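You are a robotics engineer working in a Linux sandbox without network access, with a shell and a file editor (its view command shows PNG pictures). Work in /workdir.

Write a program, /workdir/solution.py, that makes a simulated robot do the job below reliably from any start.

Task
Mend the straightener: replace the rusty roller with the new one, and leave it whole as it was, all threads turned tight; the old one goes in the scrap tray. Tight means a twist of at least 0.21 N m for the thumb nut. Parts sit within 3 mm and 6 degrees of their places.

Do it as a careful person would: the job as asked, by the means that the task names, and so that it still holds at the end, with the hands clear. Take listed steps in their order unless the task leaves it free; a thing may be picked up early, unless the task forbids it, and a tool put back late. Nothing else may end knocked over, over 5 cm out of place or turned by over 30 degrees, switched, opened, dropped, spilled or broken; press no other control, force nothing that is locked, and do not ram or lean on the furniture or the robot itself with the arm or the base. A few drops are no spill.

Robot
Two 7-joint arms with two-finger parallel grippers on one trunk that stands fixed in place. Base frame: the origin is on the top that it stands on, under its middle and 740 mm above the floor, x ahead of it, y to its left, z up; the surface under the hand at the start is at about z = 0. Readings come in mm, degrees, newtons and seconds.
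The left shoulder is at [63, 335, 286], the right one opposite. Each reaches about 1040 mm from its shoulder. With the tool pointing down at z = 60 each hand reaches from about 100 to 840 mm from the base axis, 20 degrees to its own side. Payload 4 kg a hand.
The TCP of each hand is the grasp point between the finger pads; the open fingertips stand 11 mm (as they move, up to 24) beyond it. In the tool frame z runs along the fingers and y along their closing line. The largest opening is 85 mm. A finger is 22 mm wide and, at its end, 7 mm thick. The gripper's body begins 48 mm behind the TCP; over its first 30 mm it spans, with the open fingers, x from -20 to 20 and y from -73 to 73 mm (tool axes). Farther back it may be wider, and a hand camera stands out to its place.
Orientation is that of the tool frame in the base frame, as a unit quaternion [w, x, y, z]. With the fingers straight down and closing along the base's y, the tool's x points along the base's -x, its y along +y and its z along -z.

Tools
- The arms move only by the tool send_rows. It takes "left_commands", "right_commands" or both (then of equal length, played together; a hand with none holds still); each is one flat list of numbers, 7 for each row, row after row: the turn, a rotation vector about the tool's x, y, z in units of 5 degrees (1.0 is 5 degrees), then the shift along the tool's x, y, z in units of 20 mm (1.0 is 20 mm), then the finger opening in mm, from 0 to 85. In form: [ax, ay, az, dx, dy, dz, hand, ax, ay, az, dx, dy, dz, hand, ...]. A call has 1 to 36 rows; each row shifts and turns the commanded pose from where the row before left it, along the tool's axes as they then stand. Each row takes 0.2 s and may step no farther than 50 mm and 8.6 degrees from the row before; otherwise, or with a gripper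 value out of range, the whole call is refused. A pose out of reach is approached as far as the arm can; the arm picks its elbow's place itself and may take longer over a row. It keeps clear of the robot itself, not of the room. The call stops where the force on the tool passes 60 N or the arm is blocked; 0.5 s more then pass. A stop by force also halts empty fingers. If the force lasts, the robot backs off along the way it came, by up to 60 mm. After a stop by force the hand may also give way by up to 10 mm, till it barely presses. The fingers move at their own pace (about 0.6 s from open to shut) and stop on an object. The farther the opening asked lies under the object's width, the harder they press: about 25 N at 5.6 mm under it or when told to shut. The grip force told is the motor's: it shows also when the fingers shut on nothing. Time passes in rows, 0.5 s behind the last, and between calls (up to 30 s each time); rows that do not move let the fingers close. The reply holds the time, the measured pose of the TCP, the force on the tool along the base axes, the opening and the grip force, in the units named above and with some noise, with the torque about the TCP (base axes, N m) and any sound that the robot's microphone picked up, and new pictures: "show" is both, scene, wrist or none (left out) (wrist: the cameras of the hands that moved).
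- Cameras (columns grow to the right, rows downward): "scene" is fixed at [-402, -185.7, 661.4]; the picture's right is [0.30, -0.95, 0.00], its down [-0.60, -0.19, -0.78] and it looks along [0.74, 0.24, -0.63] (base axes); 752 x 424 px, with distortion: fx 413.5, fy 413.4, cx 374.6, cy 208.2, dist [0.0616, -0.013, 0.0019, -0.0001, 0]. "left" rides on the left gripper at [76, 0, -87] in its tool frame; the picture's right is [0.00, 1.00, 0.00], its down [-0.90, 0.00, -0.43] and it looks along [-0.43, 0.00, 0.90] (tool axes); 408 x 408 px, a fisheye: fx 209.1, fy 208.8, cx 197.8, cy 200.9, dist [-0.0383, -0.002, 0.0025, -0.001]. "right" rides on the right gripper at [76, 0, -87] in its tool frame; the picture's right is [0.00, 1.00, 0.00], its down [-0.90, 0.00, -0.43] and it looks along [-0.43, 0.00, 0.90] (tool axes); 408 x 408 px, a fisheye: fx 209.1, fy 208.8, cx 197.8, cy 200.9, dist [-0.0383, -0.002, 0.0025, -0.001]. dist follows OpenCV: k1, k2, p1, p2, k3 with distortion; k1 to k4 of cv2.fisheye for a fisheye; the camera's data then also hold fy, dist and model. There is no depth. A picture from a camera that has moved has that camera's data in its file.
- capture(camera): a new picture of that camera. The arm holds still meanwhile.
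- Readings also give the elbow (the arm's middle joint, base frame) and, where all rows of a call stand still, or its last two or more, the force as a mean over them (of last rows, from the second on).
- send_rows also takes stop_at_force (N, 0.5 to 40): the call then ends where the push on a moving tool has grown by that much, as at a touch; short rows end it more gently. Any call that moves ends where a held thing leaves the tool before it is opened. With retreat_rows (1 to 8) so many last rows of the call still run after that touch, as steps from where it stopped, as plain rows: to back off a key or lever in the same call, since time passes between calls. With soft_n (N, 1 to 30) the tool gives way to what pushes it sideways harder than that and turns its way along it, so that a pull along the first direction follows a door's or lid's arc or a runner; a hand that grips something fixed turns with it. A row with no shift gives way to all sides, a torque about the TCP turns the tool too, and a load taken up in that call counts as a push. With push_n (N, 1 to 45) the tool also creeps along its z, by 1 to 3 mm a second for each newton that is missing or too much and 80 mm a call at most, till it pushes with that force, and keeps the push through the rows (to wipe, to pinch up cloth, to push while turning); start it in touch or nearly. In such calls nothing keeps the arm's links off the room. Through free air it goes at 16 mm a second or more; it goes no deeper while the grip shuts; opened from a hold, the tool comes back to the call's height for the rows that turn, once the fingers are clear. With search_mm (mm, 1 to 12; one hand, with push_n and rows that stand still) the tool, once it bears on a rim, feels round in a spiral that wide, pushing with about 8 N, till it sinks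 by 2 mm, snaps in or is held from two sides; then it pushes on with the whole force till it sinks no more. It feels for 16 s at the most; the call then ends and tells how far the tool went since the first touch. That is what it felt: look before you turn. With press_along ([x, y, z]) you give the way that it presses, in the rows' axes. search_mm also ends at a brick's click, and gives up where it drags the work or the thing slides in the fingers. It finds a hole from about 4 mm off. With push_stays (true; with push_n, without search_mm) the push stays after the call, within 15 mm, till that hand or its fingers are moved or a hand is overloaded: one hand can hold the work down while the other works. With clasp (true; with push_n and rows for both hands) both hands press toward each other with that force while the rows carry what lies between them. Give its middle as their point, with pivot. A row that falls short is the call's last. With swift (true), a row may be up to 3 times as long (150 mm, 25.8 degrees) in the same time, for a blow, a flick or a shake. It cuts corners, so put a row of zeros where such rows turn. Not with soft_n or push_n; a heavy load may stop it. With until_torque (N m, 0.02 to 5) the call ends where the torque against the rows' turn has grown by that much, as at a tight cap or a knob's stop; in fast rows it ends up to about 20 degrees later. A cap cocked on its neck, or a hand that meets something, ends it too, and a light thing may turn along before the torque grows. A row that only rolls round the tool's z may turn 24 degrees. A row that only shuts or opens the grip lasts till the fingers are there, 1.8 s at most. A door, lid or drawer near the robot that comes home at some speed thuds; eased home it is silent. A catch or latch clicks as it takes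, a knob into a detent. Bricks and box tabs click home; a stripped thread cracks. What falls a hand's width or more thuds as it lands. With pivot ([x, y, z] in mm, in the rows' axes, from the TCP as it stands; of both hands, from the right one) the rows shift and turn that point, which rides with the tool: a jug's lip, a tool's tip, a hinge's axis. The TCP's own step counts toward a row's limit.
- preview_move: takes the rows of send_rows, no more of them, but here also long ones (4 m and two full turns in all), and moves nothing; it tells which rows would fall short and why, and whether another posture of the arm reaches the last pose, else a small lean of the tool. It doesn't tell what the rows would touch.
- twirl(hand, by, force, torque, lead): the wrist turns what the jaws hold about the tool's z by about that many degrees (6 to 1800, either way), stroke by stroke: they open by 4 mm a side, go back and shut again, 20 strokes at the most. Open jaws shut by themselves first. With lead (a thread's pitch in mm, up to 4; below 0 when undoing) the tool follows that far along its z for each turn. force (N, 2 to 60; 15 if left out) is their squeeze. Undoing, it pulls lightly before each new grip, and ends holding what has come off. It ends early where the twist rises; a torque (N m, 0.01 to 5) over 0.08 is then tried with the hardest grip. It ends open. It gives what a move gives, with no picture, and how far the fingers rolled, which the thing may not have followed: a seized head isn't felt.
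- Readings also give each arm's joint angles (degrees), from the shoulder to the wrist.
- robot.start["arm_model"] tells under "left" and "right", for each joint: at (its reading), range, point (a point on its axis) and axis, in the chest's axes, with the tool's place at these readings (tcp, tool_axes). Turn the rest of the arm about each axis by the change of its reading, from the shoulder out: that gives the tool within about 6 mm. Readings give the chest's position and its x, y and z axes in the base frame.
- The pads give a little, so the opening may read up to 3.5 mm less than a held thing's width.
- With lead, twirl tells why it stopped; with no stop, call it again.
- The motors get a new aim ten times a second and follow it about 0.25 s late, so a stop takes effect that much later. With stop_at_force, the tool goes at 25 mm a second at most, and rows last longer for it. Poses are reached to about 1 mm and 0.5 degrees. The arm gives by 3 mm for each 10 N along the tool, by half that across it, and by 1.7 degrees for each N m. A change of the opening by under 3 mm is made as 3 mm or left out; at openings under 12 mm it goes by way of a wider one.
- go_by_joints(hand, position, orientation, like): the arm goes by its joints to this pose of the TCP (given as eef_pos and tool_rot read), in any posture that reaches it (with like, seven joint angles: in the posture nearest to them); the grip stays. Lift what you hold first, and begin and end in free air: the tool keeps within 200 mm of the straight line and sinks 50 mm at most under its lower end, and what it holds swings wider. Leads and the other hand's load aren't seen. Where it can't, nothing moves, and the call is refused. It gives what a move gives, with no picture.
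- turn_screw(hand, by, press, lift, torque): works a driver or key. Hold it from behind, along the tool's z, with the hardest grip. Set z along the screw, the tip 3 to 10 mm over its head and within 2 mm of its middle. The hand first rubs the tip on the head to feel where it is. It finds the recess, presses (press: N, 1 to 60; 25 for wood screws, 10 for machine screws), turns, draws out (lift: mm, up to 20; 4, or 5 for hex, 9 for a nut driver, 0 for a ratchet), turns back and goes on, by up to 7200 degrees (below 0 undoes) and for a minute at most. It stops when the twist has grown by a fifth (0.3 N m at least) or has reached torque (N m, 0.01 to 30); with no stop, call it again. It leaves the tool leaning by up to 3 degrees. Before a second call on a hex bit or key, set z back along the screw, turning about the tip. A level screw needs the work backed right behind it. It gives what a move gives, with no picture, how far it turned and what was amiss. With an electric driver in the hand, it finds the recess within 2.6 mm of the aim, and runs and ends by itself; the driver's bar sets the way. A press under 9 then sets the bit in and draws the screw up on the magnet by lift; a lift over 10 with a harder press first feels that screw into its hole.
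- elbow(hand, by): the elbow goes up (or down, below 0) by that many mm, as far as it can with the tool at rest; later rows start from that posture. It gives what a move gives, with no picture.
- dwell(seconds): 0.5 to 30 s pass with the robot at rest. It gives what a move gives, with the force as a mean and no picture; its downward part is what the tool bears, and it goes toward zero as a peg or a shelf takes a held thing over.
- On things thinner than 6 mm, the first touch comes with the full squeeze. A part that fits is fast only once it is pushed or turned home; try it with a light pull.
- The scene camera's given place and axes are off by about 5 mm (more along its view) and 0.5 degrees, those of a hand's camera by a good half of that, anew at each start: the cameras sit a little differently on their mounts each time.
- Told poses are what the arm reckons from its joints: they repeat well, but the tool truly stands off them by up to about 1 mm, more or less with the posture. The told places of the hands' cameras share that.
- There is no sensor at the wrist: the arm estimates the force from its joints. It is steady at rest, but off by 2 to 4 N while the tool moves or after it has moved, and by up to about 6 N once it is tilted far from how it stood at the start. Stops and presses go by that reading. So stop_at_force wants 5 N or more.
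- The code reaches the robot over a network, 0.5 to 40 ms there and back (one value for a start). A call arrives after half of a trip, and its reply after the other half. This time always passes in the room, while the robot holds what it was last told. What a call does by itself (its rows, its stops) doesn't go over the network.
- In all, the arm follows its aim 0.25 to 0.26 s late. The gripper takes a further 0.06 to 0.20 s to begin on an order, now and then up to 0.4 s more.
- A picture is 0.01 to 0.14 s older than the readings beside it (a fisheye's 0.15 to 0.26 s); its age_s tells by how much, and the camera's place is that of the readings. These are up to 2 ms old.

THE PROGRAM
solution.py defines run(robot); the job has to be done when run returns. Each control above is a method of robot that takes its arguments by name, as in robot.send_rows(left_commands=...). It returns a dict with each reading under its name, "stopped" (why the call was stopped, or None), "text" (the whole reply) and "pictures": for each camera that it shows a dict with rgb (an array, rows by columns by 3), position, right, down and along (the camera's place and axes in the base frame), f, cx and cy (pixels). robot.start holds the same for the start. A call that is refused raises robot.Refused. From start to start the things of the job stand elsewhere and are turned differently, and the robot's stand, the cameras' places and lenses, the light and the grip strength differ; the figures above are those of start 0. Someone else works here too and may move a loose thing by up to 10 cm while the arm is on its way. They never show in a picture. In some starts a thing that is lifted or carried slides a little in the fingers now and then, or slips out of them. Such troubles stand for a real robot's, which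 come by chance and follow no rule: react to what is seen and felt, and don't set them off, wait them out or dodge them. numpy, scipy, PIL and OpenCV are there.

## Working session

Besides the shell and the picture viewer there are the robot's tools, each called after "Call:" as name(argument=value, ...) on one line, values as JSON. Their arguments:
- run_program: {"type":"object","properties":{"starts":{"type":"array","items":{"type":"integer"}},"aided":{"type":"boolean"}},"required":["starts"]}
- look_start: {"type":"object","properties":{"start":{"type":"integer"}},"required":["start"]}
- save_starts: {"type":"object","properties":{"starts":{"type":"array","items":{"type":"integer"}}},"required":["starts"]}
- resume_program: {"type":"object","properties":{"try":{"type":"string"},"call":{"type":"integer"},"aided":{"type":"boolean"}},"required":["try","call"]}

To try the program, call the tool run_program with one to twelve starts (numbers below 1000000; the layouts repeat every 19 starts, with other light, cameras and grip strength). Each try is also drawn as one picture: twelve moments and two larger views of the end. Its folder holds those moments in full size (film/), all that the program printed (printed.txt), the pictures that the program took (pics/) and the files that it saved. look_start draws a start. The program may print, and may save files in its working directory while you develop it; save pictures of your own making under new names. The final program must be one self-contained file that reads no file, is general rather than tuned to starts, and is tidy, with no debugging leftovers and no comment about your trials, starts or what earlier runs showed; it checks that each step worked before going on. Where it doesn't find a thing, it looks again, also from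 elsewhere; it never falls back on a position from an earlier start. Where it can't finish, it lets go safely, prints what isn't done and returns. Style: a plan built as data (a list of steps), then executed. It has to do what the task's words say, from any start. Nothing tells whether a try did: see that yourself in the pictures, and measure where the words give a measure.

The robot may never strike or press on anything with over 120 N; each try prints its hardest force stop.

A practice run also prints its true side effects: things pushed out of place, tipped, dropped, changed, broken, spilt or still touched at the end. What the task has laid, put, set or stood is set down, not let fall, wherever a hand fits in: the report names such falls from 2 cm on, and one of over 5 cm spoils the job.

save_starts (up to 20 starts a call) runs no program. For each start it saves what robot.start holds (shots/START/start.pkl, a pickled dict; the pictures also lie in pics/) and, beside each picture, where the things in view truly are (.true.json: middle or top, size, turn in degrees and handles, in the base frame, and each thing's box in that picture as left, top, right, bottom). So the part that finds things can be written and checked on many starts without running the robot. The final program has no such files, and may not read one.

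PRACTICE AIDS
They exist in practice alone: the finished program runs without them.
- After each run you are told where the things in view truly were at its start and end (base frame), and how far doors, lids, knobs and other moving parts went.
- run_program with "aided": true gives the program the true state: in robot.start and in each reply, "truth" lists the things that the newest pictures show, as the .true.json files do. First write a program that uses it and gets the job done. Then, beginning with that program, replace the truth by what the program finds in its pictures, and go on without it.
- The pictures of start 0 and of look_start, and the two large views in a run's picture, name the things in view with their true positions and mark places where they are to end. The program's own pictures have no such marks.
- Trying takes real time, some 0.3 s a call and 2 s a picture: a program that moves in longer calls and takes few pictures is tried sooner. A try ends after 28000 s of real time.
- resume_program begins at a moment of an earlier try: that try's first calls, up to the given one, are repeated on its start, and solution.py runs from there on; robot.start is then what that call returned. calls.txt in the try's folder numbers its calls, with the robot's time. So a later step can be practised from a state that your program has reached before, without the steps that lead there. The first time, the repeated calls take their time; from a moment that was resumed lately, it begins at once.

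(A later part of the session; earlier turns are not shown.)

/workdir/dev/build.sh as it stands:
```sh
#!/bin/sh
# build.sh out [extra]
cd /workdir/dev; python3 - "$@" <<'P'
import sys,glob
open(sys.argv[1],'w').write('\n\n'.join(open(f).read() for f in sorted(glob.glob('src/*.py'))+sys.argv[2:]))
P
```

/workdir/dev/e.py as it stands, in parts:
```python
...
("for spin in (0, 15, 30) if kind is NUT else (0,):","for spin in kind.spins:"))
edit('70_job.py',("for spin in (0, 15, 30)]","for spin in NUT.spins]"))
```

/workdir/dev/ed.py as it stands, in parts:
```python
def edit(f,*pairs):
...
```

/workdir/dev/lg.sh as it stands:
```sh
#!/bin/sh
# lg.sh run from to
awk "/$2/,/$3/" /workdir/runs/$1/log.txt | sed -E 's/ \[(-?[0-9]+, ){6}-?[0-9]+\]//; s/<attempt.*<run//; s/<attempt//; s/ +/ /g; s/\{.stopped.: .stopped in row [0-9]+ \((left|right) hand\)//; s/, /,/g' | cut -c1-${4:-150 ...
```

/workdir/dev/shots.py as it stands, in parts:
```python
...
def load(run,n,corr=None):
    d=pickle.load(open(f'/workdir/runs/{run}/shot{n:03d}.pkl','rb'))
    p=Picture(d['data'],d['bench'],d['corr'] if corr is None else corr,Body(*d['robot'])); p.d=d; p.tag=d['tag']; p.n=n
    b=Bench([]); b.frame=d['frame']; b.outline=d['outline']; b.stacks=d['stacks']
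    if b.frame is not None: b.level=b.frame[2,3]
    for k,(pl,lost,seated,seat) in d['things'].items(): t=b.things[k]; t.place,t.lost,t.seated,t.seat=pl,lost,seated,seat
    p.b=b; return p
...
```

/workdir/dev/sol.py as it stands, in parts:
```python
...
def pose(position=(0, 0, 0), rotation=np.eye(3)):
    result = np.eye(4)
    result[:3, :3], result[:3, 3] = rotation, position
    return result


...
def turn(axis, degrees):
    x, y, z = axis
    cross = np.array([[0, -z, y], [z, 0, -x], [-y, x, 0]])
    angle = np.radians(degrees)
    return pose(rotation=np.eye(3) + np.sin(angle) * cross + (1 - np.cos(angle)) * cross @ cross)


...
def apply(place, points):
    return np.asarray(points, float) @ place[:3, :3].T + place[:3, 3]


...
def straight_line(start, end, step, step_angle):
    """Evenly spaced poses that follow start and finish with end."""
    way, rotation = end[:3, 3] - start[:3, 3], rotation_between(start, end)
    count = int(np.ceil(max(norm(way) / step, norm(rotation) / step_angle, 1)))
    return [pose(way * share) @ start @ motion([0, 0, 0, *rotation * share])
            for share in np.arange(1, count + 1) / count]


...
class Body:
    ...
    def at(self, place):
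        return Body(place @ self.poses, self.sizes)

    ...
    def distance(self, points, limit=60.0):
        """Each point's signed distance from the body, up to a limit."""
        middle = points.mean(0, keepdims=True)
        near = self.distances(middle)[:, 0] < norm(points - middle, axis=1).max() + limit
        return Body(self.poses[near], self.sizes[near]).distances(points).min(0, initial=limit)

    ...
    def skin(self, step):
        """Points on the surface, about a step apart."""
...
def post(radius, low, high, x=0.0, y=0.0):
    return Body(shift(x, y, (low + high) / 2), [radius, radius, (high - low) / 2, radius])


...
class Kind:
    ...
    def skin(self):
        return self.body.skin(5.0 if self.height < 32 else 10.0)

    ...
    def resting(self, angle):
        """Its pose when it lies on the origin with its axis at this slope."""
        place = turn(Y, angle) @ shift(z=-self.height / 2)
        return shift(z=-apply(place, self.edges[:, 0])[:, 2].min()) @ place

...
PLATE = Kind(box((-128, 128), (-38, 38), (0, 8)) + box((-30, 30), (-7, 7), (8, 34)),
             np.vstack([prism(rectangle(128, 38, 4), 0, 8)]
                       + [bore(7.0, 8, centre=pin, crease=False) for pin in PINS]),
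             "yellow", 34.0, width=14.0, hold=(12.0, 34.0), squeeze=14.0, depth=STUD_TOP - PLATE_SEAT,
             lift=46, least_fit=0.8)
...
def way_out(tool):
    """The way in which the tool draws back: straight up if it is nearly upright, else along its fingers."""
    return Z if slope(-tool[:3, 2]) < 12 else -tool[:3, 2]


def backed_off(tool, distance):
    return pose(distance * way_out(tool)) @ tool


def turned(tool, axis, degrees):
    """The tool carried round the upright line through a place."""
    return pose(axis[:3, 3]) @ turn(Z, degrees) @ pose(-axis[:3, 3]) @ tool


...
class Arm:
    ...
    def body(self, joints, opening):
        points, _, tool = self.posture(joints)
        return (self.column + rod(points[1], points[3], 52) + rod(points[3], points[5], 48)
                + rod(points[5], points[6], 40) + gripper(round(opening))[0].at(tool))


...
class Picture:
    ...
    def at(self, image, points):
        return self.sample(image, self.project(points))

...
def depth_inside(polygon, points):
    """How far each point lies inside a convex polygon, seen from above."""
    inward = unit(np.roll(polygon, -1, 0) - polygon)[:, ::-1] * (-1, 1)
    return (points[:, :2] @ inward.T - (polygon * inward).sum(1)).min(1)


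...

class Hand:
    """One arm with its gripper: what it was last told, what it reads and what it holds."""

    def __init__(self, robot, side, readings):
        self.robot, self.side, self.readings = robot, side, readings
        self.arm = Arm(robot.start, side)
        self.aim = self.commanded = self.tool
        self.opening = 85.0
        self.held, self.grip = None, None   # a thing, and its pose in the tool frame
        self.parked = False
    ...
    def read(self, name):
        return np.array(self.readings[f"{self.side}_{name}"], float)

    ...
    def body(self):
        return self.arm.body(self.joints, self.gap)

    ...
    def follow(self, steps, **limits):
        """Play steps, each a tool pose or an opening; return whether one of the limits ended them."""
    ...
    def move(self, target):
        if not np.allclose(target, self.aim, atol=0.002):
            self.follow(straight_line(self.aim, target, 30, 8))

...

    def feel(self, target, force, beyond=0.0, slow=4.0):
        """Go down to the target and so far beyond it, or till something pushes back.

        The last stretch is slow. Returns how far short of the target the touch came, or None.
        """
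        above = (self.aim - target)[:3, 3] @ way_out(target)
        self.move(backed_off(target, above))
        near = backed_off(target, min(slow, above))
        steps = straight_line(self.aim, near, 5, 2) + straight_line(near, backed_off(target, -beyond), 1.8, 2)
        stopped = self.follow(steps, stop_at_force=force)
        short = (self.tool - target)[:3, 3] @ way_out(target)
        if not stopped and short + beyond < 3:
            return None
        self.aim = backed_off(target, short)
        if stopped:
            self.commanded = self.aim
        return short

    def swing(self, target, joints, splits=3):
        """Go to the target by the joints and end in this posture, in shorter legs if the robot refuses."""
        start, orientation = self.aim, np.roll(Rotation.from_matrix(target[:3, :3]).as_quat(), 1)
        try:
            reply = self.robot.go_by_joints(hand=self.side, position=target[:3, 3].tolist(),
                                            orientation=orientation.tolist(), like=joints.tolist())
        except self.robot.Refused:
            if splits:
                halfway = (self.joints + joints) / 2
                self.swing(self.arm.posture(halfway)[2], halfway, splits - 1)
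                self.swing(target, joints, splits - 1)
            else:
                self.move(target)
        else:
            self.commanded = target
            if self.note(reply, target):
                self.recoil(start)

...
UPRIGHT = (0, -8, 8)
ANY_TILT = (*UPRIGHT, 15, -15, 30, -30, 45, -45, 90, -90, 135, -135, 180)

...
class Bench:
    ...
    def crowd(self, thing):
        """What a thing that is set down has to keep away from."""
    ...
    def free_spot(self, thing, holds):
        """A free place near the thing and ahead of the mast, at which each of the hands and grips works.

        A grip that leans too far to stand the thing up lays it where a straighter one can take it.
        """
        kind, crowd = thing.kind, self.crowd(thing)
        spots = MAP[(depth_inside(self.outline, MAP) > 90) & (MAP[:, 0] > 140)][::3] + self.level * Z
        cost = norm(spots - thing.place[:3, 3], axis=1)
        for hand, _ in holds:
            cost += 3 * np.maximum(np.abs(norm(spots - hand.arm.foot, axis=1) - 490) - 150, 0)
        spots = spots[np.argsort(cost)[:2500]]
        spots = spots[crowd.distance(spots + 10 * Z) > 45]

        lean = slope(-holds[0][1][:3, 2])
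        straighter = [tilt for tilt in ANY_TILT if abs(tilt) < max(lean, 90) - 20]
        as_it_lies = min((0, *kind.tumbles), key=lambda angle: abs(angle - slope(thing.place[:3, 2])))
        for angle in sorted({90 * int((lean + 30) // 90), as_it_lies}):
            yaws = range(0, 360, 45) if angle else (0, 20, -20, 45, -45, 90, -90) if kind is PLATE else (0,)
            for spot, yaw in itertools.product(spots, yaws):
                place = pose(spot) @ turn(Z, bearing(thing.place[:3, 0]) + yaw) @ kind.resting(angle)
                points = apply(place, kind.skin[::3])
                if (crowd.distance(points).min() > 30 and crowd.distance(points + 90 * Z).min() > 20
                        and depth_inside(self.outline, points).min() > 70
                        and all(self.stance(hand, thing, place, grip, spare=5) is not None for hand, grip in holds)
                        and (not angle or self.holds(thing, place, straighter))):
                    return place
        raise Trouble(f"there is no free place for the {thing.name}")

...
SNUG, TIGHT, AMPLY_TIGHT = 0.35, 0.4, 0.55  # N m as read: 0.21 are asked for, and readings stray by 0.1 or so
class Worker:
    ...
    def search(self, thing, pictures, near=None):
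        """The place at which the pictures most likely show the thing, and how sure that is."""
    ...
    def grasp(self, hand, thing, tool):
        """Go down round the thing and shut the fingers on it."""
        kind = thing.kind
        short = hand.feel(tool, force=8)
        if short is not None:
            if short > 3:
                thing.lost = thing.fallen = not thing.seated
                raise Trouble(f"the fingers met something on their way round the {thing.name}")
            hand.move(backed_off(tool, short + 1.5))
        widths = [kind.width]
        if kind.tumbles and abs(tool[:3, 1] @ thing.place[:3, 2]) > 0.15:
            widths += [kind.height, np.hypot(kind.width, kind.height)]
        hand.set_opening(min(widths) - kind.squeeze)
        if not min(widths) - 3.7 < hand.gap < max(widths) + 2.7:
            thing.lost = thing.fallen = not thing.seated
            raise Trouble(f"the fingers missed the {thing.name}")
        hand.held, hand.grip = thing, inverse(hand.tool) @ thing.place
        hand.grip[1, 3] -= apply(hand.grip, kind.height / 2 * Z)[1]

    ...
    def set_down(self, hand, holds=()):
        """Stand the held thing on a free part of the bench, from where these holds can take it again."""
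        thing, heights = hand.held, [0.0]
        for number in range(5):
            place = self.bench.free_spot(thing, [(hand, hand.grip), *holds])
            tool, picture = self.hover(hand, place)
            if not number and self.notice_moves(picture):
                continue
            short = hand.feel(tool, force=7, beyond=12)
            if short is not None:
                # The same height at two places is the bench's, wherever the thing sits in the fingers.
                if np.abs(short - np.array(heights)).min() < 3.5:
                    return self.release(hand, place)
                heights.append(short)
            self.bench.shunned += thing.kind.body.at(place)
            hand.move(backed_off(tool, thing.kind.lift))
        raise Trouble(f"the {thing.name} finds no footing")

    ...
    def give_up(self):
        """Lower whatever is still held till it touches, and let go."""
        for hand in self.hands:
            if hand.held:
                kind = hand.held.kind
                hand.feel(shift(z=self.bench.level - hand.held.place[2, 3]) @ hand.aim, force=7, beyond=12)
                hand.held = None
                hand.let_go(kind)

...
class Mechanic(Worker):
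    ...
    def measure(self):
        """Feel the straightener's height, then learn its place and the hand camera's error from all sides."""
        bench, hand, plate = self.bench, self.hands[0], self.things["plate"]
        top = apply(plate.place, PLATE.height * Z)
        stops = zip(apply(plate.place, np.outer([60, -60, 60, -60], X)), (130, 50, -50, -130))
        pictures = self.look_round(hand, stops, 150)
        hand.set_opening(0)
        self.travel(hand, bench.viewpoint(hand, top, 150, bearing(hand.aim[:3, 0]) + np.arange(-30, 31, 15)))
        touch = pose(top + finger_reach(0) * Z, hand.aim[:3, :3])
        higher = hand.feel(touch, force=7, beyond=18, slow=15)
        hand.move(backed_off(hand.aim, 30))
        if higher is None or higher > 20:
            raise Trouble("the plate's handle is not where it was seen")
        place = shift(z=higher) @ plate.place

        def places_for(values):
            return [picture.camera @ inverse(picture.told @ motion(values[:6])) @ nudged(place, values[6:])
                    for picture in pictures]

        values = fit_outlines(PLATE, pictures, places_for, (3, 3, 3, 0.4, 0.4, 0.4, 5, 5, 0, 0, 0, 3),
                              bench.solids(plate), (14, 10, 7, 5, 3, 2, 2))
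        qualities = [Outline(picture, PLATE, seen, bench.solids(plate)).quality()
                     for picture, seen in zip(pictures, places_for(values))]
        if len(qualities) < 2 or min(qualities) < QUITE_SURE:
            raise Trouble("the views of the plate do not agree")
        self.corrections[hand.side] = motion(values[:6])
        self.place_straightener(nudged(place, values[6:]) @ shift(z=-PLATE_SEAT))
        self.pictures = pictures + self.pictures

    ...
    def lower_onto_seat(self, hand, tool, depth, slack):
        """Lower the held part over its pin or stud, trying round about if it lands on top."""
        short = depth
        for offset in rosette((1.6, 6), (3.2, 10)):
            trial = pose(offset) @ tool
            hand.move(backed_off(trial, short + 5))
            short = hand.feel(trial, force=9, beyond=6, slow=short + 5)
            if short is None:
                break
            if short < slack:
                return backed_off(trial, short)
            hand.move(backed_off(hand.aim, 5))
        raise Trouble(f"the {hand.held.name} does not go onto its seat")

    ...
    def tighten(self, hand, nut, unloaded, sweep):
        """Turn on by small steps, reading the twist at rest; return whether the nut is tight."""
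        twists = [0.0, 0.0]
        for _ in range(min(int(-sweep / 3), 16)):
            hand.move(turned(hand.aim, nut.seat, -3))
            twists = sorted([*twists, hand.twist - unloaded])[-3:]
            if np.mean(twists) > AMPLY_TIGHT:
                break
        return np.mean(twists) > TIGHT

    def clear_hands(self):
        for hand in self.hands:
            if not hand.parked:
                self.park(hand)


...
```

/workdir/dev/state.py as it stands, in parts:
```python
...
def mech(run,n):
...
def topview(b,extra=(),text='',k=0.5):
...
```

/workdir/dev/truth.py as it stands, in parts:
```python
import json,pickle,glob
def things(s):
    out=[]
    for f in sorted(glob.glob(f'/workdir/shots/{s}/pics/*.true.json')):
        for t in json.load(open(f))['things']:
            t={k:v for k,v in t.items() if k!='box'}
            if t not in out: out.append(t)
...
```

```bash
cd /workdir/runs/032_start105; tail -32 calls.txt | tr '\n' ';'; echo; cat > ../../dev/tcps.py <<'P'
import json,sys,glob,numpy as np
for f in sorted(glob.glob(f'/workdir/runs/{sys.argv[1]}/pics/*.json')):
    if 'scene' in f or 'true' in f: continue
    d=json.load(open(f)); 
    R=np.column_stack([d['right'],d['down'],d['along']]); 
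    Rc=np.column_stack([[0,1,0],[-0.902,0,-0.431],[-0.431,0,0.902]])
    T=R@Rc.T; p=np.array(d['position'])-T@[76,0,-87]
    print(f.split('/')[-1],np.round(p,1),round(np.degrees(np.arctan2(T[1,0],T[0,0]))))
P
python3 ../../dev/tcps.py 032_start105; cat ../../dev/shots.py
```

```text
133 397.4 s capture;134 400.2 s send_rows;135 401.1 s send_rows;136 403.4 s send_rows;137 409.5 s go_by_joints;138 410.4 s send_rows;139 411.5 s dwell;140 411.5 s capture;141 412.3 s send_rows;142 415.7 s send_rows;143 417.2 s send_rows;144 418.2 s dwell;145 418.2 s capture;146 419.6 s send_rows;147 421.0 s send_rows;148 425.6 s go_by_joints;149 426.6 s dwell;150 426.6 s capture;151 427.5 s send_rows;152 430.4 s send_rows;153 431.5 s send_rows;154 434.0 s send_rows;155 435.7 s go_by_joints;156 436.4 s send_rows;157 437.4 s dwell;158 437.4 s capture;159 440.8 s go_by_joints;160 441.8 s dwell;161 441.8 s capture;162 441.8 s capture;163 475.6 s send_rows;164 477.4 s send_rows;
000_left.json [542.5  -1.7 320. ] -180
000_right.json [ 434.1 -450.7  325.8] -180
004_left.json [537.2   2.  400.1] -180
006_right.json [ 434.4 -450.6  399.3] -180
012_left.json [ 311.3 -160.4  396. ] 163
016_left.json [ 311.8 -161.5  396. ] -108
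021_left.json [ 312.6 -220.9  146.6] 180
025_left.json [ 314.4 -102.8  146.3] -94
029_left.json [ 313.8 -221.5  146.3] -30
033_left.json [ 315.2 -100.9  145.8] 55
045_left.json [295.1 -46.1 143.8] 42
049_left.json [293.  -46.9 143.9] -158
093_left.json [217.4 -40.7  70.9] -28
098_left.json [217.2 -40.7  69.4] -28
104_left.json [293.9 -47.8 130.9] -60
112_left.json [272.8  31.   63. ] -45
117_left.json [272.   31.8  63.1] -45
124_left.json [ 292.1 -270.6  143.3] 31
127_left.json [ 290.  -270.8  143.9] -169
157_left.json [ 216.9 -280.4   71.6] -9
162_left.json [ 218.4 -280.6   69. ] -9
168_left.json [ 290.6 -271.7  130.5] -75
176_left.json [ 214.8 -183.7   63.6] 180
181_left.json [ 215.1 -183.7   63.2] 180
186_left.json [ 314.4 -160.2  138.5] -91
195_left.json [ 432.  -136.9   79.3] -91
198_left.json [272.7  31.  187.1] -60
from sol import *; from viz import *; import pickle,glob,time,sys
np.set_printoptions(suppress=True,linewidth=200,precision=2)
def load(run,n,corr=None):
    d=pickle.load(open(f'/workdir/runs/{run}/shot{n:03d}.pkl','rb'))
    p=Picture(d['data'],d['bench'],d['corr'] if corr is None else corr,Body(*d['robot'])); p.d=d; p.tag=d['tag']; p.n=n
    b=Bench([]); b.frame=d['frame']; b.outline=d['outline']; b.stacks=d['stacks']
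    if b.frame is not None: b.level=b.frame[2,3]
    for k,(pl,lost,seated,seat) in d['things'].items(): t=b.things[k]; t.place,t.lost,t.seated,t.seat=pl,lost,seated,seat
    p.b=b; return p
def every(run): return [load(run,int(f[-7:-4])) for f in sorted(glob.glob(f'/workdir/runs/{run}/shot???.pkl'))]
```

```bash
cd /workdir/runs; python3 - <<'P'
import glob,re,collections,numpy as np
D=collections.defaultdict(list); N=collections.Counter()
for f in sorted(glob.glob('0[23][0-9]_*/log.txt')):
    if int(f[:3])<27: continue
    L=open(f).read().split('\n')
    for i,l in enumerate(L):
        m=re.search(r' se feel<(\w+)',l)
        if m:
            N[m.group(1)]+=1
            s=re.match(r'\s+short (\S+)',L[i+1])
            if s: D[m.group(1)].append((float(s.group(1)),f[:12],l.split()[0],'touch' in l))
for k,v in D.items():
    v.sort(); a=np.array([x[0] for x in v])
    print(k,N[k],len(v),np.percentile(a,[0,5,25,50,75,95,100]))
    print('   ',[x for x in v if x[0]>2.5][-25:])
P
```

```text
measure 58 58 [-5.8   -5.315 -4.    -1.75   0.6    3.46   4.2  ]
    [(2.8, '031_start74/', '#30', True), (3.4, '029_start55/', '#30', True), (3.8, '031_start76/', '#31', True), (4.1, '028_start38/', '#30', True), (4.2, '029_start57/', '#31', True)]
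set_down 368 367 [-2.4   -1.548 -0.665 -0.3   -0.1    0.3    3.58 ]
    [(3.48, '029_start52/', '#225', True), (3.58, '029_start52/', '#219', True)]
scrap 57 57 [-6.85  -1.166 -0.2    0.     0.2    0.438  0.8  ]
    []
lower_onto_seat 392 392 [-2.6  -0.9  -0.5   0.1   0.5   0.8   2.88]
    [(2.88, '030_start61/', '#254', True)]
```

```bash
cd /workdir/dev; grep -n "shot" ../runs/033_start105/log.txt | sed -n 20,30p; cat viz.py | head -40; cat > tv.py <<'P'
from state import *
tiles=[]
for a in sys.argv[1:]:
    run,n=a.split(':'); m=mech(run,int(n)); tiles.append(topview(m.bench,text=a))
cv2.imwrite('v.png',np.hstack(tiles)[...,::-1])
P
python3 tv.py 033_start105:25 033_start108:25
```

```text
138:  shot 19 left measure_grip<hover<set_down<unscrew
145:  shot 20 left release<set_down<unscrew<attempt
152:  shot 21 left approach<take<stand_on_bench<take_off
160:  shot 22 left measure_grip<hover<set_down<stand_on_bench
167:  shot 23 left release<set_down<stand_on_bench<take_off
174:  shot 24 left approach<take<stand_on_bench<take_off
183:  shot 25 left measure_grip<hover<set_down<stand_on_bench
190:  shot 26 left release<set_down<stand_on_bench<take_off
195:  shot 27 left find_rust<attempt<attempt<run
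199:  shot 28 left approach<take<stand_on_bench<take_off
206:  shot 29 left measure_grip<hover<set_down<stand_on_bench
import cv2,numpy as np
def draw(pic,outs,size=260,half=None,text='',centre=None):
    px=np.vstack([o.pixels for o in outs]) if outs else np.zeros((0,2))
    if len(px)==0: px=np.array([[0,0],[408,408.]])
    c=(px.min(0)+px.max(0))/2 if centre is None else centre; half=half or (np.ptp(px,axis=0).max()/2+10); k=size/2/half
    M=np.array([[k,0,size/2-k*c[0]],[0,k,size/2-k*c[1]]])
    im=cv2.warpAffine(np.asarray(pic.lens['rgb']),M,(size,size),flags=cv2.INTER_CUBIC).astype(float)
    im=(255*(im/max(np.percentile(im,99.5),1)).clip(0,1)**.7).astype(np.uint8)
    for o in outs:
        for p in o.pixels@M[:,:2].T+M[:,2]: cv2.circle(im,(int(p[0]*16),int(p[1]*16)),12,(255,0,0),-1,cv2.LINE_AA,4)
    for i,t in enumerate(text.split('\n')): cv2.putText(im,t,(2,12+13*i),0,.42,(0,255,0),1,cv2.LINE_AA)
    return im
def sheet(tiles,cols,f='/workdir/dev/v.png'):
    tiles=list(tiles)+[tiles[0]*0]*(-len(tiles)%cols)
    cv2.imwrite(f,np.vstack([np.hstack(tiles[i:i+cols]) for i in range(0,len(tiles),cols)])[...,::-1])
```

View /workdir/dev/v.png

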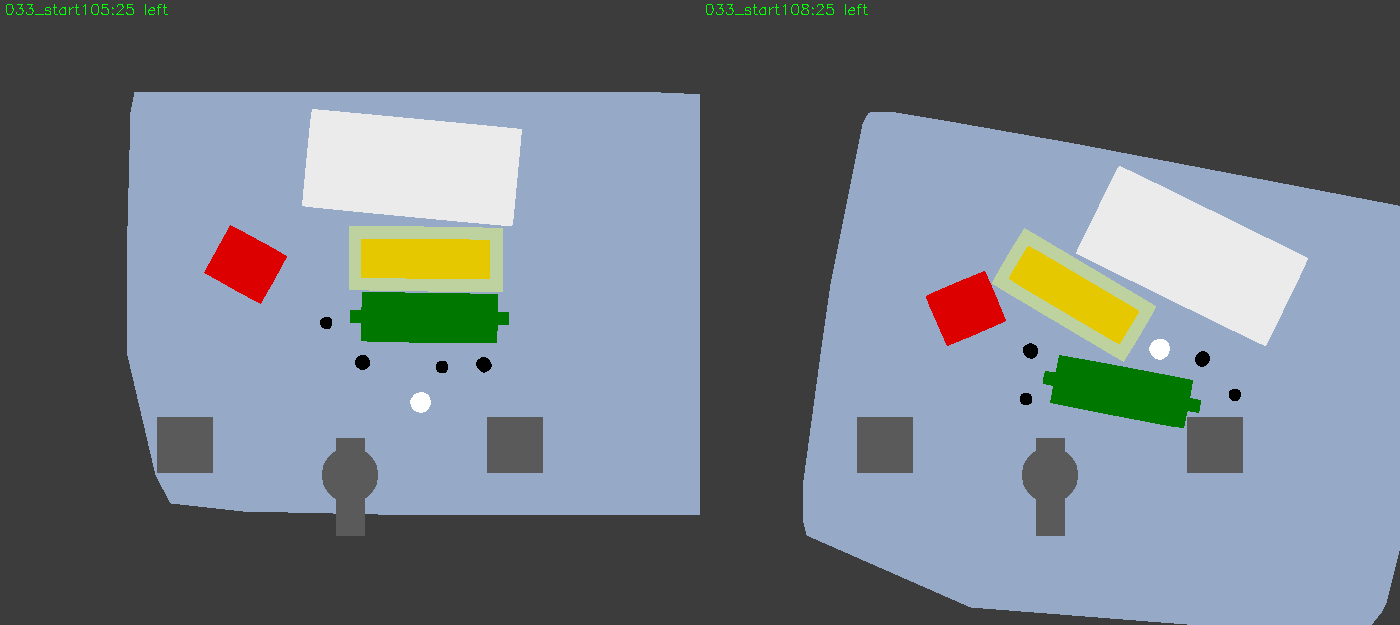

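```bash
cd /workdir/dev; cat > probe.py <<'P'
def run(robot):
    s=robot.start
    print({k:v for k,v in s.items() if k.startswith('left_') or k in('stopped','t')})
    def go(dz,n,**k):
        r=robot.send_rows(left_commands=[0,0,0,0,0,dz/20,0]*n,**k)
        print(dz,n,r['t'],r['left_eef_pos'],r['left_force'],str(r['stopped'])[:40])
    for i in range(4): go(1.8,12,stop_at_force=7)
    for i in range(8):
        go(-10,2); go(1.8,16,stop_at_force=7)
    go(-10,3)
P
cp probe.py ../solution.py
```

```text
(no output)
```

Call:
resume_program(try="032_start108", call=30, aided=true)

```text
start 108: the program ran to its end; ended at 94 s after 21 calls; force stops 0; side effects: none; picture: runs/034_start108/film.png
truly, at the start (base frame, mm): roller middle [202.0, -75.0, 28.0], turned -101.0 degrees; bronze collar middle [202.0, -75.0, 48.0], turned -101.0 degrees; roller middle [188.0, -148.0, 28.0], turned -101.0 degrees; bronze collar middle [188.0, -148.0, 48.0], turned -101.0 degrees; roller middle [174.0, -220.0, 28.0], turned -101.0 degrees; roller middle [246.0, -214.0, 8.0], turned 102.0 degrees; roller middle [138.0, -176.0, 28.0], turned -101.0 degrees; bridge plate middle [166.0, -144.0, 70.0], turned -101.0 degrees; black washer middle [166.0, -29.0, 63.0], turned -101.0 degrees; black washer middle [124.0, -250.0, 63.0], turned -101.0 degrees; thumb nut middle [166.0, -29.0, 81.0], turned -137.0 degrees; thumb nut middle [124.0, -250.0, 80.0], turned -101.0 degrees; rusty roller middle [152.0, -103.0, 28.0], turned -101.0 degrees; scrap top [328.0, 166.0, -3.0], turned -67.0 degrees; leaflet middle [434.0, -276.0, 126.0], turned -114.0 degrees; scrap tray middle [328.0, 166.0, 11.0], turned -67.0 degrees
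truly, at the end (base frame, mm): roller middle [202.0, -75.0, 28.0], turned -101.0 degrees; bronze collar middle [202.0, -75.0, 48.0], turned -101.0 degrees; roller middle [188.0, -148.0, 28.0], turned -101.0 degrees; bronze collar middle [188.0, -148.0, 48.0], turned -101.0 degrees; roller middle [174.0, -220.0, 28.0], turned -101.0 degrees; roller middle [246.0, -214.0, 8.0], turned 102.0 degrees; roller middle [138.0, -176.0, 28.0], turned -101.0 degrees; bridge plate middle [166.0, -144.0, 70.0], turned -101.0 degrees; black washer middle [166.0, -29.0, 63.0], turned -101.0 degrees; black washer middle [124.0, -250.0, 63.0], turned -101.0 degrees; thumb nut middle [166.0, -29.0, 81.0], turned -137.0 degrees; thumb nut middle [124.0, -250.0, 80.0], turned -101.0 degrees; rusty roller middle [152.0, -103.0, 28.0], turned -101.0 degrees; scrap top [328.0, 166.0, -3.0], turned -67.0 degrees; leaflet middle [434.0, -276.0, 126.0], turned -114.0 degrees; scrap tray middle [328.0, 166.0, 11.0], turned -67.0 degrees
{'stopped': "stopped in row 9 (left hand): the force on the tool changed by as much as was asked; the commanded pose now lies on the row's line, as far along as the tool got", 't': 54.1, 'left_eef_pos': [161.4, -147.8, 123.7], 'left_tool_rot': [0.002, 0.996, 0.088, 0.001], 'left_force': [1.4, -0.9, 0.4], 'left_ft_torque': [-0.02, 0.17, 0.19], 'left_finger_gap': 0.0, 'left_grasp_force': 75.1, 'left_joint angles': [77.8, 35.1, -0.1, 93.6, 0.2, 51.0, -88.2], 'left_elbow': [116.0, 95.0, 630.0]}
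1.8 12 56.7 [161.2, -147.9, 110.8] [-0.3, 0.4, -0.4] stopped in row 10 (left hand): the force
1.8 12 57.9 [161.2, -148.0, 110.8] [0.7, -1.4, -0.7] stopped in row 3 (left hand): the force 
1.8 12 59.1 [161.2, -147.9, 110.8] [0.5, -1.0, -0.3] stopped in row 3 (left hand): the force 
1.8 12 60.5 [161.2, -147.9, 110.8] [-0.5, -0.6, 0.7] stopped in row 4 (left hand): the force 
-10 2 61.4 [161.3, -148.1, 131.4] [0.7, -0.4, -1.4] None
1.8 16 64.5 [161.6, -147.6, 110.9] [-0.4, 0.4, 4.8] stopped in row 13 (left hand): the force
-10 2 65.5 [161.8, -148.0, 130.8] [0.3, -0.6, -2.5] None
1.8 16 68.7 [161.3, -148.1, 111.0] [0.9, -0.2, 2.3] stopped in row 13 (left hand): the force
-10 2 69.6 [161.4, -147.6, 131.0] [-1.2, -1.6, -4.1] None
1.8 16 72.0 [161.4, -148.5, 117.8] [0.6, -0.9, 0.0] stopped in row 9 (left hand): the force 
-10 2 72.9 [161.3, -148.0, 136.7] [0.1, 1.5, -0.6] None
1.8 16 76.7 [161.4, -148.1, 110.9] [-0.2, 0.8, 3.6] None
-10 2 77.6 [161.4, -148.3, 128.1] [-0.4, 1.0, -4.3] None
1.8 16 79.9 [161.1, -148.4, 115.5] [0.8, 0.1, -1.3] stopped in row 9 (left hand): the force 
-10 2 80.9 [161.2, -147.9, 135.4] [0.7, 0.3, -3.3] None
1.8 16 84.5 [161.8, -147.7, 110.9] [0.0, 0.5, 1.9] stopped in row 15 (left hand): the force
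-10 2 85.4 [161.9, -148.0, 131.3] [1.4, 1.5, -1.0] None
1.8 16 88.7 [161.5, -147.9, 110.9] [-0.7, -0.1, 1.7] stopped in row 14 (left hand): the force
-10 2 89.7 [161.6, -147.5, 131.1] [0.2, 0.5, -1.8] None
1.8 16 92.9 [161.6, -147.9, 110.7] [-1.2, -0.9, 1.3] stopped in row 14 (left hand): the force
-10 3 94.0 [161.6, -148.4, 140.6] [1.3, -0.4, -0.7] None
```

```bash
cd /workdir/dev; cat tq.py; python3 tq.py 028 029 030 033 2>/dev/null | grep -E "±0\.(1[2-9]|2)" ; ./lg.sh 033_start108 "STEP screw the first" "STEP screw the second" 130 | tail -42
```

```text
import re,glob,sys,numpy as np
for r in sys.argv[1:]:
  for f in sorted(glob.glob(f'../runs/{r}*/log.txt')):
    out=[];un=[];cur=[]
    for l in open(f):
        if l.startswith('STEP screw') or l.startswith('STEP take the hands'):
            if cur: out.append(f"un {np.median(un):+.2f}±{np.std(un):.2f} n{len(un)} -> {' '.join('%.2f'%c for c in cur[-6:])}")
            un=[];cur=[]
        m=re.search(r'\] (-?[\d.]+) [\d.]+ \[',l)
        if m and 'grip_anew<screw_on' in l: un.append(float(m[1]))
        if m and 'move<tighten' in l: cur.append(float(m[1]))
    print(f[8:-8].ljust(15),' | '.join(out))
029_start60     un +0.14±0.12 n11 -> 0.29 0.53 0.58 0.84 0.88 | un +0.14±0.06 n18 -> 0.54 0.71 -0.30 -0.14 0.32 0.95
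030_start61     un +0.08±0.11 n11 -> 0.33 0.30 0.46 0.54 0.63 0.88 | un +0.10±0.12 n12 -> 0.40 0.52 0.39 0.44 0.61 0.66
030_start65     un +0.01±0.08 n11 -> 0.37 0.38 0.61 0.50 0.49 0.72 | un +0.04±0.14 n11 -> 0.41 0.37 0.54 0.52 0.56 0.70
033_start108    un -0.02±0.06 n11 -> 0.32 0.42 0.61 0.49 0.36 0.81 | un -0.06±0.12 n29 -> 0.60 -0.39 0.14 0.29 -0.08 0.95
 #347 788.7 l go go<reach [164.9,-28.8,126.3] [1.1,1.3,-1.9] 0.04 32.9 
 #348 791.8 l se catch_thread<screw_on [164.4,-29.0,126.7] [0.8,-1.5,-0.9] 0.0 32.9 
 shot 51 left measure_grip<catch_thread<screw_on
 near black moved [ 0.12 -0.04 0. ] sure 0.70
 grip first nut [ 0.43 0.04 32.1 ] err [ 0.89 -0.08 -1.25] tilt 0/0
 #351 793.6 l se move<lower_onto_seat [165.5,-29.0,114.2] [-2.9,-0.6,-0.2] 0.17 32.9 
 #352 795.7 l se feel<lower_onto_seat [166.1,-29.2,106.2] [0.2,-0.6,-2.7] 0.01 32.9 : touch"}
 short -0.70
 #353 801.4 l se catch_thread<screw_on [165.2,-29.7,105.6] [-2.7,-0.8,4.4] 0.09 32.9 
 #354 802.1 l se move<catch_thread [165.2,-29.6,105.6] [-2.2,-4.7,-10.0] 0.07 32.9 
 #355 803.3 l se catch_thread<screw_on [166.2,-29.1,105.4] [0.3,-1.1,1.0] 0.06 45.9 
 #356 810.2 l se grip_anew<screw_on [165.4,-29.7,106.2] [-1.0,-0.2,-0.4] -0.06 32.6 
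 #357 815.9 l se screw_on [165.8,-29.4,105.5] [0.9,-1.0,-2.2] 0.16 32.6 
 #358 823.0 l se grip_anew<screw_on [165.1,-29.7,105.9] [-0.4,0.2,0.2] -0.13 32.6 
 #359 830.0 l se screw_on [166.0,-29.6,105.5] [2.2,-1.2,-0.3] -0.04 32.6 
 #360 837.1 l se grip_anew<screw_on [165.7,-29.4,104.8] [1.7,-0.9,-1.2] 0.02 32.9 
 #361 842.8 l se screw_on [165.8,-29.5,104.1] [0.9,-0.6,-0.8] 0.09 32.9 
 #362 849.9 l se grip_anew<screw_on [165.3,-29.7,104.3] [0.9,0.1,-1.2] -0.08 32.6 
 #363 857.7 l se screw_on [166.1,-29.5,103.6] [-0.5,-0.6,0.5] 0.04 32.6 
 #364 864.8 l se grip_anew<screw_on [165.5,-29.2,103.2] [-1.0,-1.0,-2.3] 0.01 32.6 
 #365 871.3 l se screw_on [165.8,-29.3,102.6] [0.4,0.1,-0.4] 0.12 32.6 
 #366 879.1 l se grip_anew<screw_on [165.2,-29.6,103.7] [0.4,1.5,2.0] -0.08 32.9 
 #367 885.3 l se screw_on [165.9,-29.4,102.9] [2.1,-1.4,-1.3] 0.05 32.9 
 #368 892.9 l se grip_anew<screw_on [165.8,-29.5,102.2] [-0.9,-1.6,-0.8] 0.03 32.6 
 #369 898.6 l se screw_on [165.4,-29.2,101.7] [-0.1,-0.6,0.0] 0.02 32.6 
 #370 906.0 l se grip_anew<screw_on [165.4,-29.3,101.8] [-1.3,-0.4,1.2] -0.02 32.6 
 #371 912.9 l se screw_on [165.7,-29.5,100.9] [-0.1,-0.5,1.4] 0.19 32.6 
 #372 920.2 l se grip_anew<screw_on [165.9,-29.3,100.9] [0.8,0.0,0.0] -0.02 32.9 
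 #373 925.9 l se screw_on [165.1,-29.6,100.1] [-1.2,-0.8,-0.5] 0.14 32.9 
 #374 933.1 l se grip_anew<screw_on [165.5,-29.5,99.9] [0.1,-1.2,-0.8] 0.01 32.6 
 #375 938.4 l se screw_on [165.5,-29.4,99.3] [3.3,-6.6,0.9] -0.12 32.6 : torque'}
 #376 944.9 l se grip_anew<screw_on [165.6,-29.3,99.4] [0.5,0.9,5.1] -0.18 31.8 
 #377 945.6 l se move<tighten [165.6,-29.4,99.3] [-2.8,6.2,7.1] 0.32 31.8 
 #378 946.4 l se move<tighten [165.6,-29.3,99.1] [2.2,-5.0,-1.3] 0.42 31.8 
 #379 947.1 l se move<tighten [165.6,-29.4,98.9] [-0.7,3.9,5.9] 0.61 31.8 
 #380 947.8 l se move<tighten [165.7,-29.6,98.9] [-0.9,2.9,3.9] 0.49 31.8 
 #381 948.5 l se move<tighten [165.7,-29.6,98.7] [-0.6,-2.5,-4.3] 0.36 31.8 
 #382 949.2 l se move<tighten [165.8,-29.6,98.6] [-2.6,1.9,5.1] 0.81 31.8 
 #383 951.2 l se let_go<screw_on [165.4,-29.2,141.6] [-0.3,-1.8,-2.4] -0.12 46.2 
 shot 52 left screw_on
 nut [ 0. 0. -1.37]
STEP screw the second nut tight
```

```bash
cd /workdir/dev; cat > tq2.py <<'P'
import re,glob,sys,numpy as np
n=0;rounds=0
for r in sys.argv[1:]:
  for f in sorted(glob.glob(f'../runs/{r}*/log.txt')):
    un=[];R=[];cur=[]
    for l in open(f):
        if l.startswith('STEP screw') or l.startswith('STEP take the hands'):
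            if cur: R.append(cur)
            if R:
                n+=1; rounds+=len(R)
                u=np.median(un)
                if len(R)>1 or R[-1][-1]-u<0.5 or min(R[-1])-u<-.15:
                    for c in R: print(f[8:-8],f'sd {np.std(un):.2f}',' '.join('%d'%(100*(x-u)) for x in c))
                    print()
            un=[];cur=[];R=[]
        m=re.search(r'\] (-?[\d.]+) [\d.]+ \[',l)
        if m and 'grip_anew<screw_on' in l:
            un.append(float(m[1]))
            if cur: R.append(cur); cur=[]
        if m and 'move<tighten' in l: cur.append(float(m[1]))
print(n,rounds)
P
python3 tq2.py 027 028 029 030 031 033 | grep -v '^$'
```

```text
027_start24 sd 0.09 -3 0 1 0 5 7 7 2 4 3 7 3 7 6 3 2
027_start24 sd 0.09 24 42 15 21 48 53 38 42 31 49 19 55 29 44 96
027_start25 sd 0.12 4 10 10 10 -3 -1 4 10 15 10 13 0 -1 4 1 0
027_start25 sd 0.12 29 16 34 39 30 46 56 49 60 68
027_start29 sd 0.08 -2 5 8 -8 12 -10 0 -1 9 12 15 9 0 2 16 8
027_start29 sd 0.08 20 50 58 65
027_start29 sd 0.12 8 19 14 0 8 9 -16 3 -7 8 3 3 19 -7 -1 13
027_start29 sd 0.12 73 49 70
027_start34 sd 0.08 9 10 8 12 13 11 7 11 14 15 14 1 3 -4 -2 -1
027_start34 sd 0.08 40 38 41 32 76 69
027_start34 sd 0.13 20 11 16 18 16 15 17 7 15 9 6 11 17 25 23 23
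027_start34 sd 0.13 4 3 7 4 14 7 4 5 11 14 12 9 15 12 11 11
027_start34 sd 0.13 -2 0 12 17 18 22 25 24 21 24 19 14 23 14 1 6
027_start34 sd 0.13 12 8 3 6 9 4 14 7 7 12 13 15 12 15 17 21
027_start34 sd 0.13 59 67 65
028_start39 sd 0.09 5 18 0 3 5 9 5 9 1 14 -1 -6 -12 -16 1 6
028_start39 sd 0.09 -6 -19 -15 -19 -15 3 -5 8 -3 -4 -16 -5 5 20 19 -2
028_start39 sd 0.09 0 -2 0 -2 -14 -20 -9 10 -5 -7 -1 1 9 1 3 9
028_start39 sd 0.09 15 31 52 41 67 78
028_start39 sd 0.08 11 3 8 15 5 7 1 3 14 -4 1 -1 9 -6 4 -6
028_start39 sd 0.08 32 56 44 76
028_start41 sd 0.07 51 40 32 24 8 2 37 44 61 46 43 43 36 38 29 25
028_start42 sd 0.11 -8 -12 -4 12 -1 -11 -4 2 -3 -19 -14 -1 -1 11 1 -7
028_start42 sd 0.11 34 17 14 9 30 41 40 71 62
028_start43 sd 0.08 -2 -7 -11 8 11 9 5 -5 -3 9 12 3 3 0 -5 -9
028_start43 sd 0.08 39 28 71 79
028_start43 sd 0.05 17 5 20 5 8 0 -5 -4 -1 4 -5 -6 6 3 8 10
028_start43 sd 0.05 22 26 8 13 11 14 -2 6 3 0 12 10 -1 -8 -10 -8
028_start43 sd 0.05 46 42 58 40 35 43 53 67
028_start45 sd 0.10 2 9 17 15 3 9 2 -3 3 2 5 -1 14 10 14 5
028_start45 sd 0.10 53 39 59 50 44 43 53 63
028_start48 sd 0.07 9 -2 13 2 6 2 0 -3 15 19 10 14 3 -2 -6 2
028_start48 sd 0.07 12 7 11 28 23 3 16 -17 14 5 62 68 35 71
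028_start48 sd 0.11 10 -3 -3 15 17 9 9 15 29 6 19 25 17 1 13 -14
028_start48 sd 0.11 3 26 29 6 6 24 1 85 47 76
029_start52 sd 0.10 -12 -3 4 -3 -10 -4 -12 -3 0 -1 0 8 8 8 4 9
029_start52 sd 0.10 30 31 52 27 23 46 75
029_start54 sd 0.08 -11 -3 4 16 7 15 -8 7 3 -20 -1 -5 1 4 13 10
029_start54 sd 0.08 15 38 24 3 10 68 29 73
029_start54 sd 0.10 -4 -21 -4 4 -4 -7 1 -4 -12 4 -15 -3 -1 -7 0 0
029_start54 sd 0.10 21 44 50 84
029_start59 sd 0.09 9 3 -3 6 -10 12 10 3 13 0 9 12 22 13 21 16
029_start59 sd 0.09 22 10 15 13 6 6 15 6 13 4 15 26 0 12 10 4
029_start59 sd 0.09 20 24 62 28 71 72
029_start60 sd 0.06 40 56 -44 -28 18 81
030_start61 sd 0.12 10 9 7 2 6 12 10 10 3 -2 4 0 -12 2 4 4
030_start61 sd 0.12 50 22 42 30 42 29 34 51 56
030_start66 sd 0.07 7 9 9 -1 1 6 4 -2 6 5 0 5 14 13 18 9
030_start66 sd 0.07 9 14 35 28 39 60 19 53 54
030_start67 sd 0.07 -18 40 40 13 30 42 59 23 23 38 75
030_start71 sd 0.06 1 -4 -11 -10 3 14 12 17 17 9 12 4 -4 0 -8 -13
030_start71 sd 0.06 13 15 3 6 0 5 4 -3 -5 11 5 6 -1 10 0 3
030_start71 sd 0.06 51 73 65
030_start71 sd 0.10 6 3 -2 3 6 6 -1 -1 9 15 14 6 -2 -6 -5 5
030_start71 sd 0.10 47 47 11 35 46 43 61 62
031_start51 sd 0.11 -8 -19 -16 -21 -11 -14 -15 -4 1 6 7 6 -6 -9 -6 -14
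031_start51 sd 0.11 23 42 37 -27 30 -11 73 60
033_start108 sd 0.12 65 -33 20 35 -2 101
112 143
```

```bash
cd /workdir/dev; cat ed.py; python3 - <<'P'
from ed import edit
edit('50_hand.py',
('''class Hand:
''','''TOUCH_FORCE = 8.0


class Hand:
'''),
('    def feel(self','    def swing(self','''    def feel(self, target, beyond=0.0, slow=4.0, trusted=1.5):
        """Go down to the target and so far beyond it, or till something pushes back.

        The last stretch is slow. Returns how far short of the target the touch came, or None.
        The force reading strays, so a touch above the trusted height counts only if a new push gets no farther.
        """
        short = (self.aim - target)[:3, 3] @ way_out(target)
        self.move(backed_off(target, short))
        before = np.inf
        while True:
            near = backed_off(target, min(slow, short))
            steps = straight_line(self.aim, near, 5, 2) + straight_line(near, backed_off(target, -beyond), 1.8, 2)
            stopped = self.follow(steps, stop_at_force=TOUCH_FORCE)
            short = (self.tool - target)[:3, 3] @ way_out(target)
            if not stopped and short + beyond < 3:
                return None
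            self.aim = backed_off(target, short)
            if stopped:
                self.commanded = self.aim
            if not stopped or short < trusted or short > before - 1:
                return short
            before = short

'''))
edit('70_job.py',
("hand.feel(tool, force=8)","hand.feel(tool, trusted=3)"),
("""                continue
            short = hand.feel(tool, force=7, beyond=12)""","""                continue
            short = hand.feel(tool, beyond=12)"""),
("@ hand.aim, force=7, beyond=12)","@ hand.aim, beyond=12)"),
("hand.feel(touch, force=7, beyond=18, slow=15)","hand.feel(touch, beyond=18, slow=15, trusted=-18)"),
("short = hand.feel(tool, force=7, beyond=12)","short = hand.feel(tool, beyond=12)"),
("hand.feel(trial, force=9, beyond=6,","hand.feel(trial, beyond=6,"),
("        twists = [0.0, 0.0]\n","    def clear_hands","""        twist, highest = 0.0, [0.0, 0.0]
        for _ in range(min(int(-sweep / 3), 16)):
            hand.move(turned(hand.aim, nut.seat, -3))
            twist = hand.twist - unloaded
            highest = sorted([*highest, twist])[-3:]
            if np.mean(highest) > AMPLY_TIGHT:
                break
        return np.mean(highest) > TIGHT and twist > TIGHT / 2

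"""))
edit('60_bench.py',
("ANY_TILT = (","PLATE_YAWS = (0, 20, -20, 45, -45, 70, -70, 90, -90)\nANY_TILT = ("),
("        spots = spots[crowd.distance(spots + 10 * Z) > 45]\n","        room = crowd.distance(spots + 10 * Z)\n"),
("        for angle in sorted({90","                        and all(self.stance","""        for margin, angle in itertools.product((30, 10), sorted({90 * int((lean + 30) // 90), as_it_lies})):
            yaws = range(0, 360, 45) if angle else PLATE_YAWS if kind is PLATE else (0,)
            for spot, yaw in itertools.product(spots[room > margin + 15], yaws):
                place = pose(spot, self.frame[:3, :3]) @ turn(Z, yaw) @ kind.resting(angle)
                points = apply(place, kind.skin[::3])
                if (crowd.distance(points).min() > margin and crowd.distance(points + 90 * Z).min() > 20
                        and depth_inside(self.outline, points).min() > margin + 40
"""))
P
sed -n '/def feel/,/def swing/p' src/50_hand.py; sed -n '/def free_spot/,/def stroke/p' src/60_bench.py; sed -n '/def tighten/,/def clear_hands/p' src/70_job.py; grep -n "feel(" src/*; ./build.sh sol.py
```

```text
def edit(f,*pairs):
    f='/workdir/dev/src/'+f if not f.startswith('/') else f
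    s=open(f).read()
    for p in pairs:
        if len(p)==2:
            assert s.count(p[0])==1,(s.count(p[0]),p[0]); s=s.replace(*p)
        else:
            a=s.index(p[0]); b=s.index(p[1],a) if p[1] else len(s); s=s[:a]+p[2]+s[b:]
    open(f,'w').write(s)
    def feel(self, target, beyond=0.0, slow=4.0, trusted=1.5):
        """Go down to the target and so far beyond it, or till something pushes back.

        The last stretch is slow. Returns how far short of the target the touch came, or None.
        The force reading strays, so a touch above the trusted height counts only if a new push gets no farther.
        """
        short = (self.aim - target)[:3, 3] @ way_out(target)
        self.move(backed_off(target, short))
        before = np.inf
        while True:
            near = backed_off(target, min(slow, short))
            steps = straight_line(self.aim, near, 5, 2) + straight_line(near, backed_off(target, -beyond), 1.8, 2)
            stopped = self.follow(steps, stop_at_force=TOUCH_FORCE)
            short = (self.tool - target)[:3, 3] @ way_out(target)
            if not stopped and short + beyond < 3:
                return None
            self.aim = backed_off(target, short)
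            if stopped:
                self.commanded = self.aim
            if not stopped or short < trusted or short > before - 1:
                return short
            before = short

    def swing(self, target, joints, splits=3):
    def free_spot(self, thing, holds):
        """A free place near the thing and ahead of the mast, at which each of the hands and grips works.

        A grip that leans too far to stand the thing up lays it where a straighter one can take it.
        """
        kind, crowd = thing.kind, self.crowd(thing)
        spots = MAP[(depth_inside(self.outline, MAP) > 90) & (MAP[:, 0] > 140)][::3] + self.level * Z
        cost = norm(spots - thing.place[:3, 3], axis=1)
        for hand, _ in holds:
            cost += 3 * np.maximum(np.abs(norm(spots - hand.arm.foot, axis=1) - 490) - 150, 0)
        spots = spots[np.argsort(cost)[:2500]]
        room = crowd.distance(spots + 10 * Z)

        lean = slope(-holds[0][1][:3, 2])
        straighter = [tilt for tilt in ANY_TILT if abs(tilt) < max(lean, 90) - 20]
        as_it_lies = min((0, *kind.tumbles), key=lambda angle: abs(angle - slope(thing.place[:3, 2])))
        for margin, angle in itertools.product((30, 10), sorted({90 * int((lean + 30) // 90), as_it_lies})):
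            yaws = range(0, 360, 45) if angle else PLATE_YAWS if kind is PLATE else (0,)
            for spot, yaw in itertools.product(spots[room > margin + 15], yaws):
                place = pose(spot, self.frame[:3, :3]) @ turn(Z, yaw) @ kind.resting(angle)
                points = apply(place, kind.skin[::3])
                if (crowd.distance(points).min() > margin and crowd.distance(points + 90 * Z).min() > 20
                        and depth_inside(self.outline, points).min() > margin + 40
                        and all(self.stance(hand, thing, place, grip, spare=5) is not None for hand, grip in holds)
                        and (not angle or self.holds(thing, place, straighter))):
                    return place
        raise Trouble(f"there is no free place for the {thing.name}")

    def stroke(self, hand, nut, grip):
    def tighten(self, hand, nut, unloaded, sweep):
        """Turn on by small steps, reading the twist at rest; return whether the nut is tight."""
        twist, highest = 0.0, [0.0, 0.0]
        for _ in range(min(int(-sweep / 3), 16)):
            hand.move(turned(hand.aim, nut.seat, -3))
            twist = hand.twist - unloaded
            highest = sorted([*highest, twist])[-3:]
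            if np.mean(highest) > AMPLY_TIGHT:
                break
        return np.mean(highest) > TIGHT and twist > TIGHT / 2

    def clear_hands(self):
src/50_hand.py:102:    def feel(self, target, beyond=0.0, slow=4.0, trusted=1.5):
src/70_job.py:184:        short = hand.feel(tool, trusted=3)
src/70_job.py:254:            short = hand.feel(tool, beyond=12)
src/70_job.py:320:                hand.feel(shift(z=self.bench.level - hand.held.place[2, 3]) @ hand.aim, beyond=12)
src/70_job.py:408:        higher = hand.feel(touch, beyond=18, slow=15, trusted=-18)
src/70_job.py:537:        short = hand.feel(tool, beyond=12)
src/70_job.py:548:            short = hand.feel(trial, beyond=6, slow=short + 5)
```

```bash
cd /workdir/dev; python3 - <<'P'
from ed import edit
edit('70_job.py',("hand.feel(tool, trusted=3)","hand.feel(tool)"))
P
./build.sh sol.py; cat > mc_plate.py <<'P'
from state import *
from multiprocessing import Pool
def job(run):
    L=open(f'../runs/{run}/log.txt').read()
    x=re.search(r'STEP take off the plate.*?shot (\d+) \w+ measure_grip',L,re.S)
    if not x: return run+' none'
    m=mech(run,int(x[1])); b=m.bench; h=[h for h in m.hands if h.held][0]; plate=h.held; out=[]
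    for i in range(3):
        t=time.process_time()
        try: p=b.free_spot(plate,[(h,h.grip)])
        except Trouble: out.append('NONE %.0fs'%(time.process_time()-t)); break
        mg=b.crowd(plate).distance(apply(p,PLATE.skin)).min()
        out.append('(%d,%d) m%d %.0fs'%(*p[:2,3],mg,time.process_time()-t)); b.shunned+=post(36,0,30).at(p) if i==0 else PLATE.body.at(p)
    return f"{run} L{int(run.split('start')[1])%19} {h.side} "+' | '.join(out)
runs={}
for f in sorted(glob.glob('../runs/0[23][0-9]_*/log.txt')):
    r=f.split('/')[2]
    if int(r[:3])>=28: runs[int(r.split('start')[1])%19]=r
with Pool(4) as P:
    for o in P.imap(job,[runs[k] for k in sorted(runs)]): print(o)
P
nproc; OMP_NUM_THREADS=1 python3 mc_plate.py
```

```text
2
031_start76 L0 left (576,88) m23 0s | (600,184) m20 0s | (384,384) m31 0s
031_start77 L1 left (456,256) m32 0s | (448,352) m21 0s | (672,376) m26 0s
031_start78 L2 left (200,-120) m27 0s | (192,-320) m35 0s | (184,80) m33 0s
031_start79 L3 left (328,-224) m30 0s | (480,72) m30 0s | (552,160) m34 0s
031_start80 L4 right (408,-328) m32 0s | (384,-432) m32 0s | NONE 10s
031_start81 L5 left (448,184) m24 0s | (488,272) m21 0s | (648,304) m24 0s
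031_start82 L6 right (328,0) m34 0s | (304,-208) m21 0s | (344,-480) m31 0s
028_start45 L7 right (488,88) m24 0s | (416,200) m32 0s | (760,-296) m31 1s
030_start65 L8 right (456,96) m22 0s | (416,184) m21 0s | (232,232) m24 0s
030_start66 L9 right (184,136) m21 0s | (280,296) m29 0s | (304,-168) m-1 5s
033_start105 L10 left (432,-152) m18 0s | (600,232) m8 8s | (168,48) m4 7s
030_start68 L11 right (344,-176) m20 0s | (400,-296) m27 0s | (368,-416) m48 0s
030_start69 L12 left (272,-272) m30 0s | (392,432) m33 2s | (368,-256) m7 5s
033_start108 L13 left (360,-48) m20 0s | (504,96) m32 0s | (424,304) m30 0s
030_start71 L14 right (256,192) m23 0s | (144,192) m20 0s | (288,344) m33 0s
031_start72 L15 right (248,272) m21 0s | NONE 12s
031_start73 L16 left (280,-216) m21 0s | (400,-304) m21 0s | NONE 7s
031_start74 L17 right (240,208) m25 0s | (280,328) m31 0s | (704,-96) m23 0s
031_start75 L18 left (184,-144) m23 0s | (168,56) m36 0s | (592,192) m30 0s
```

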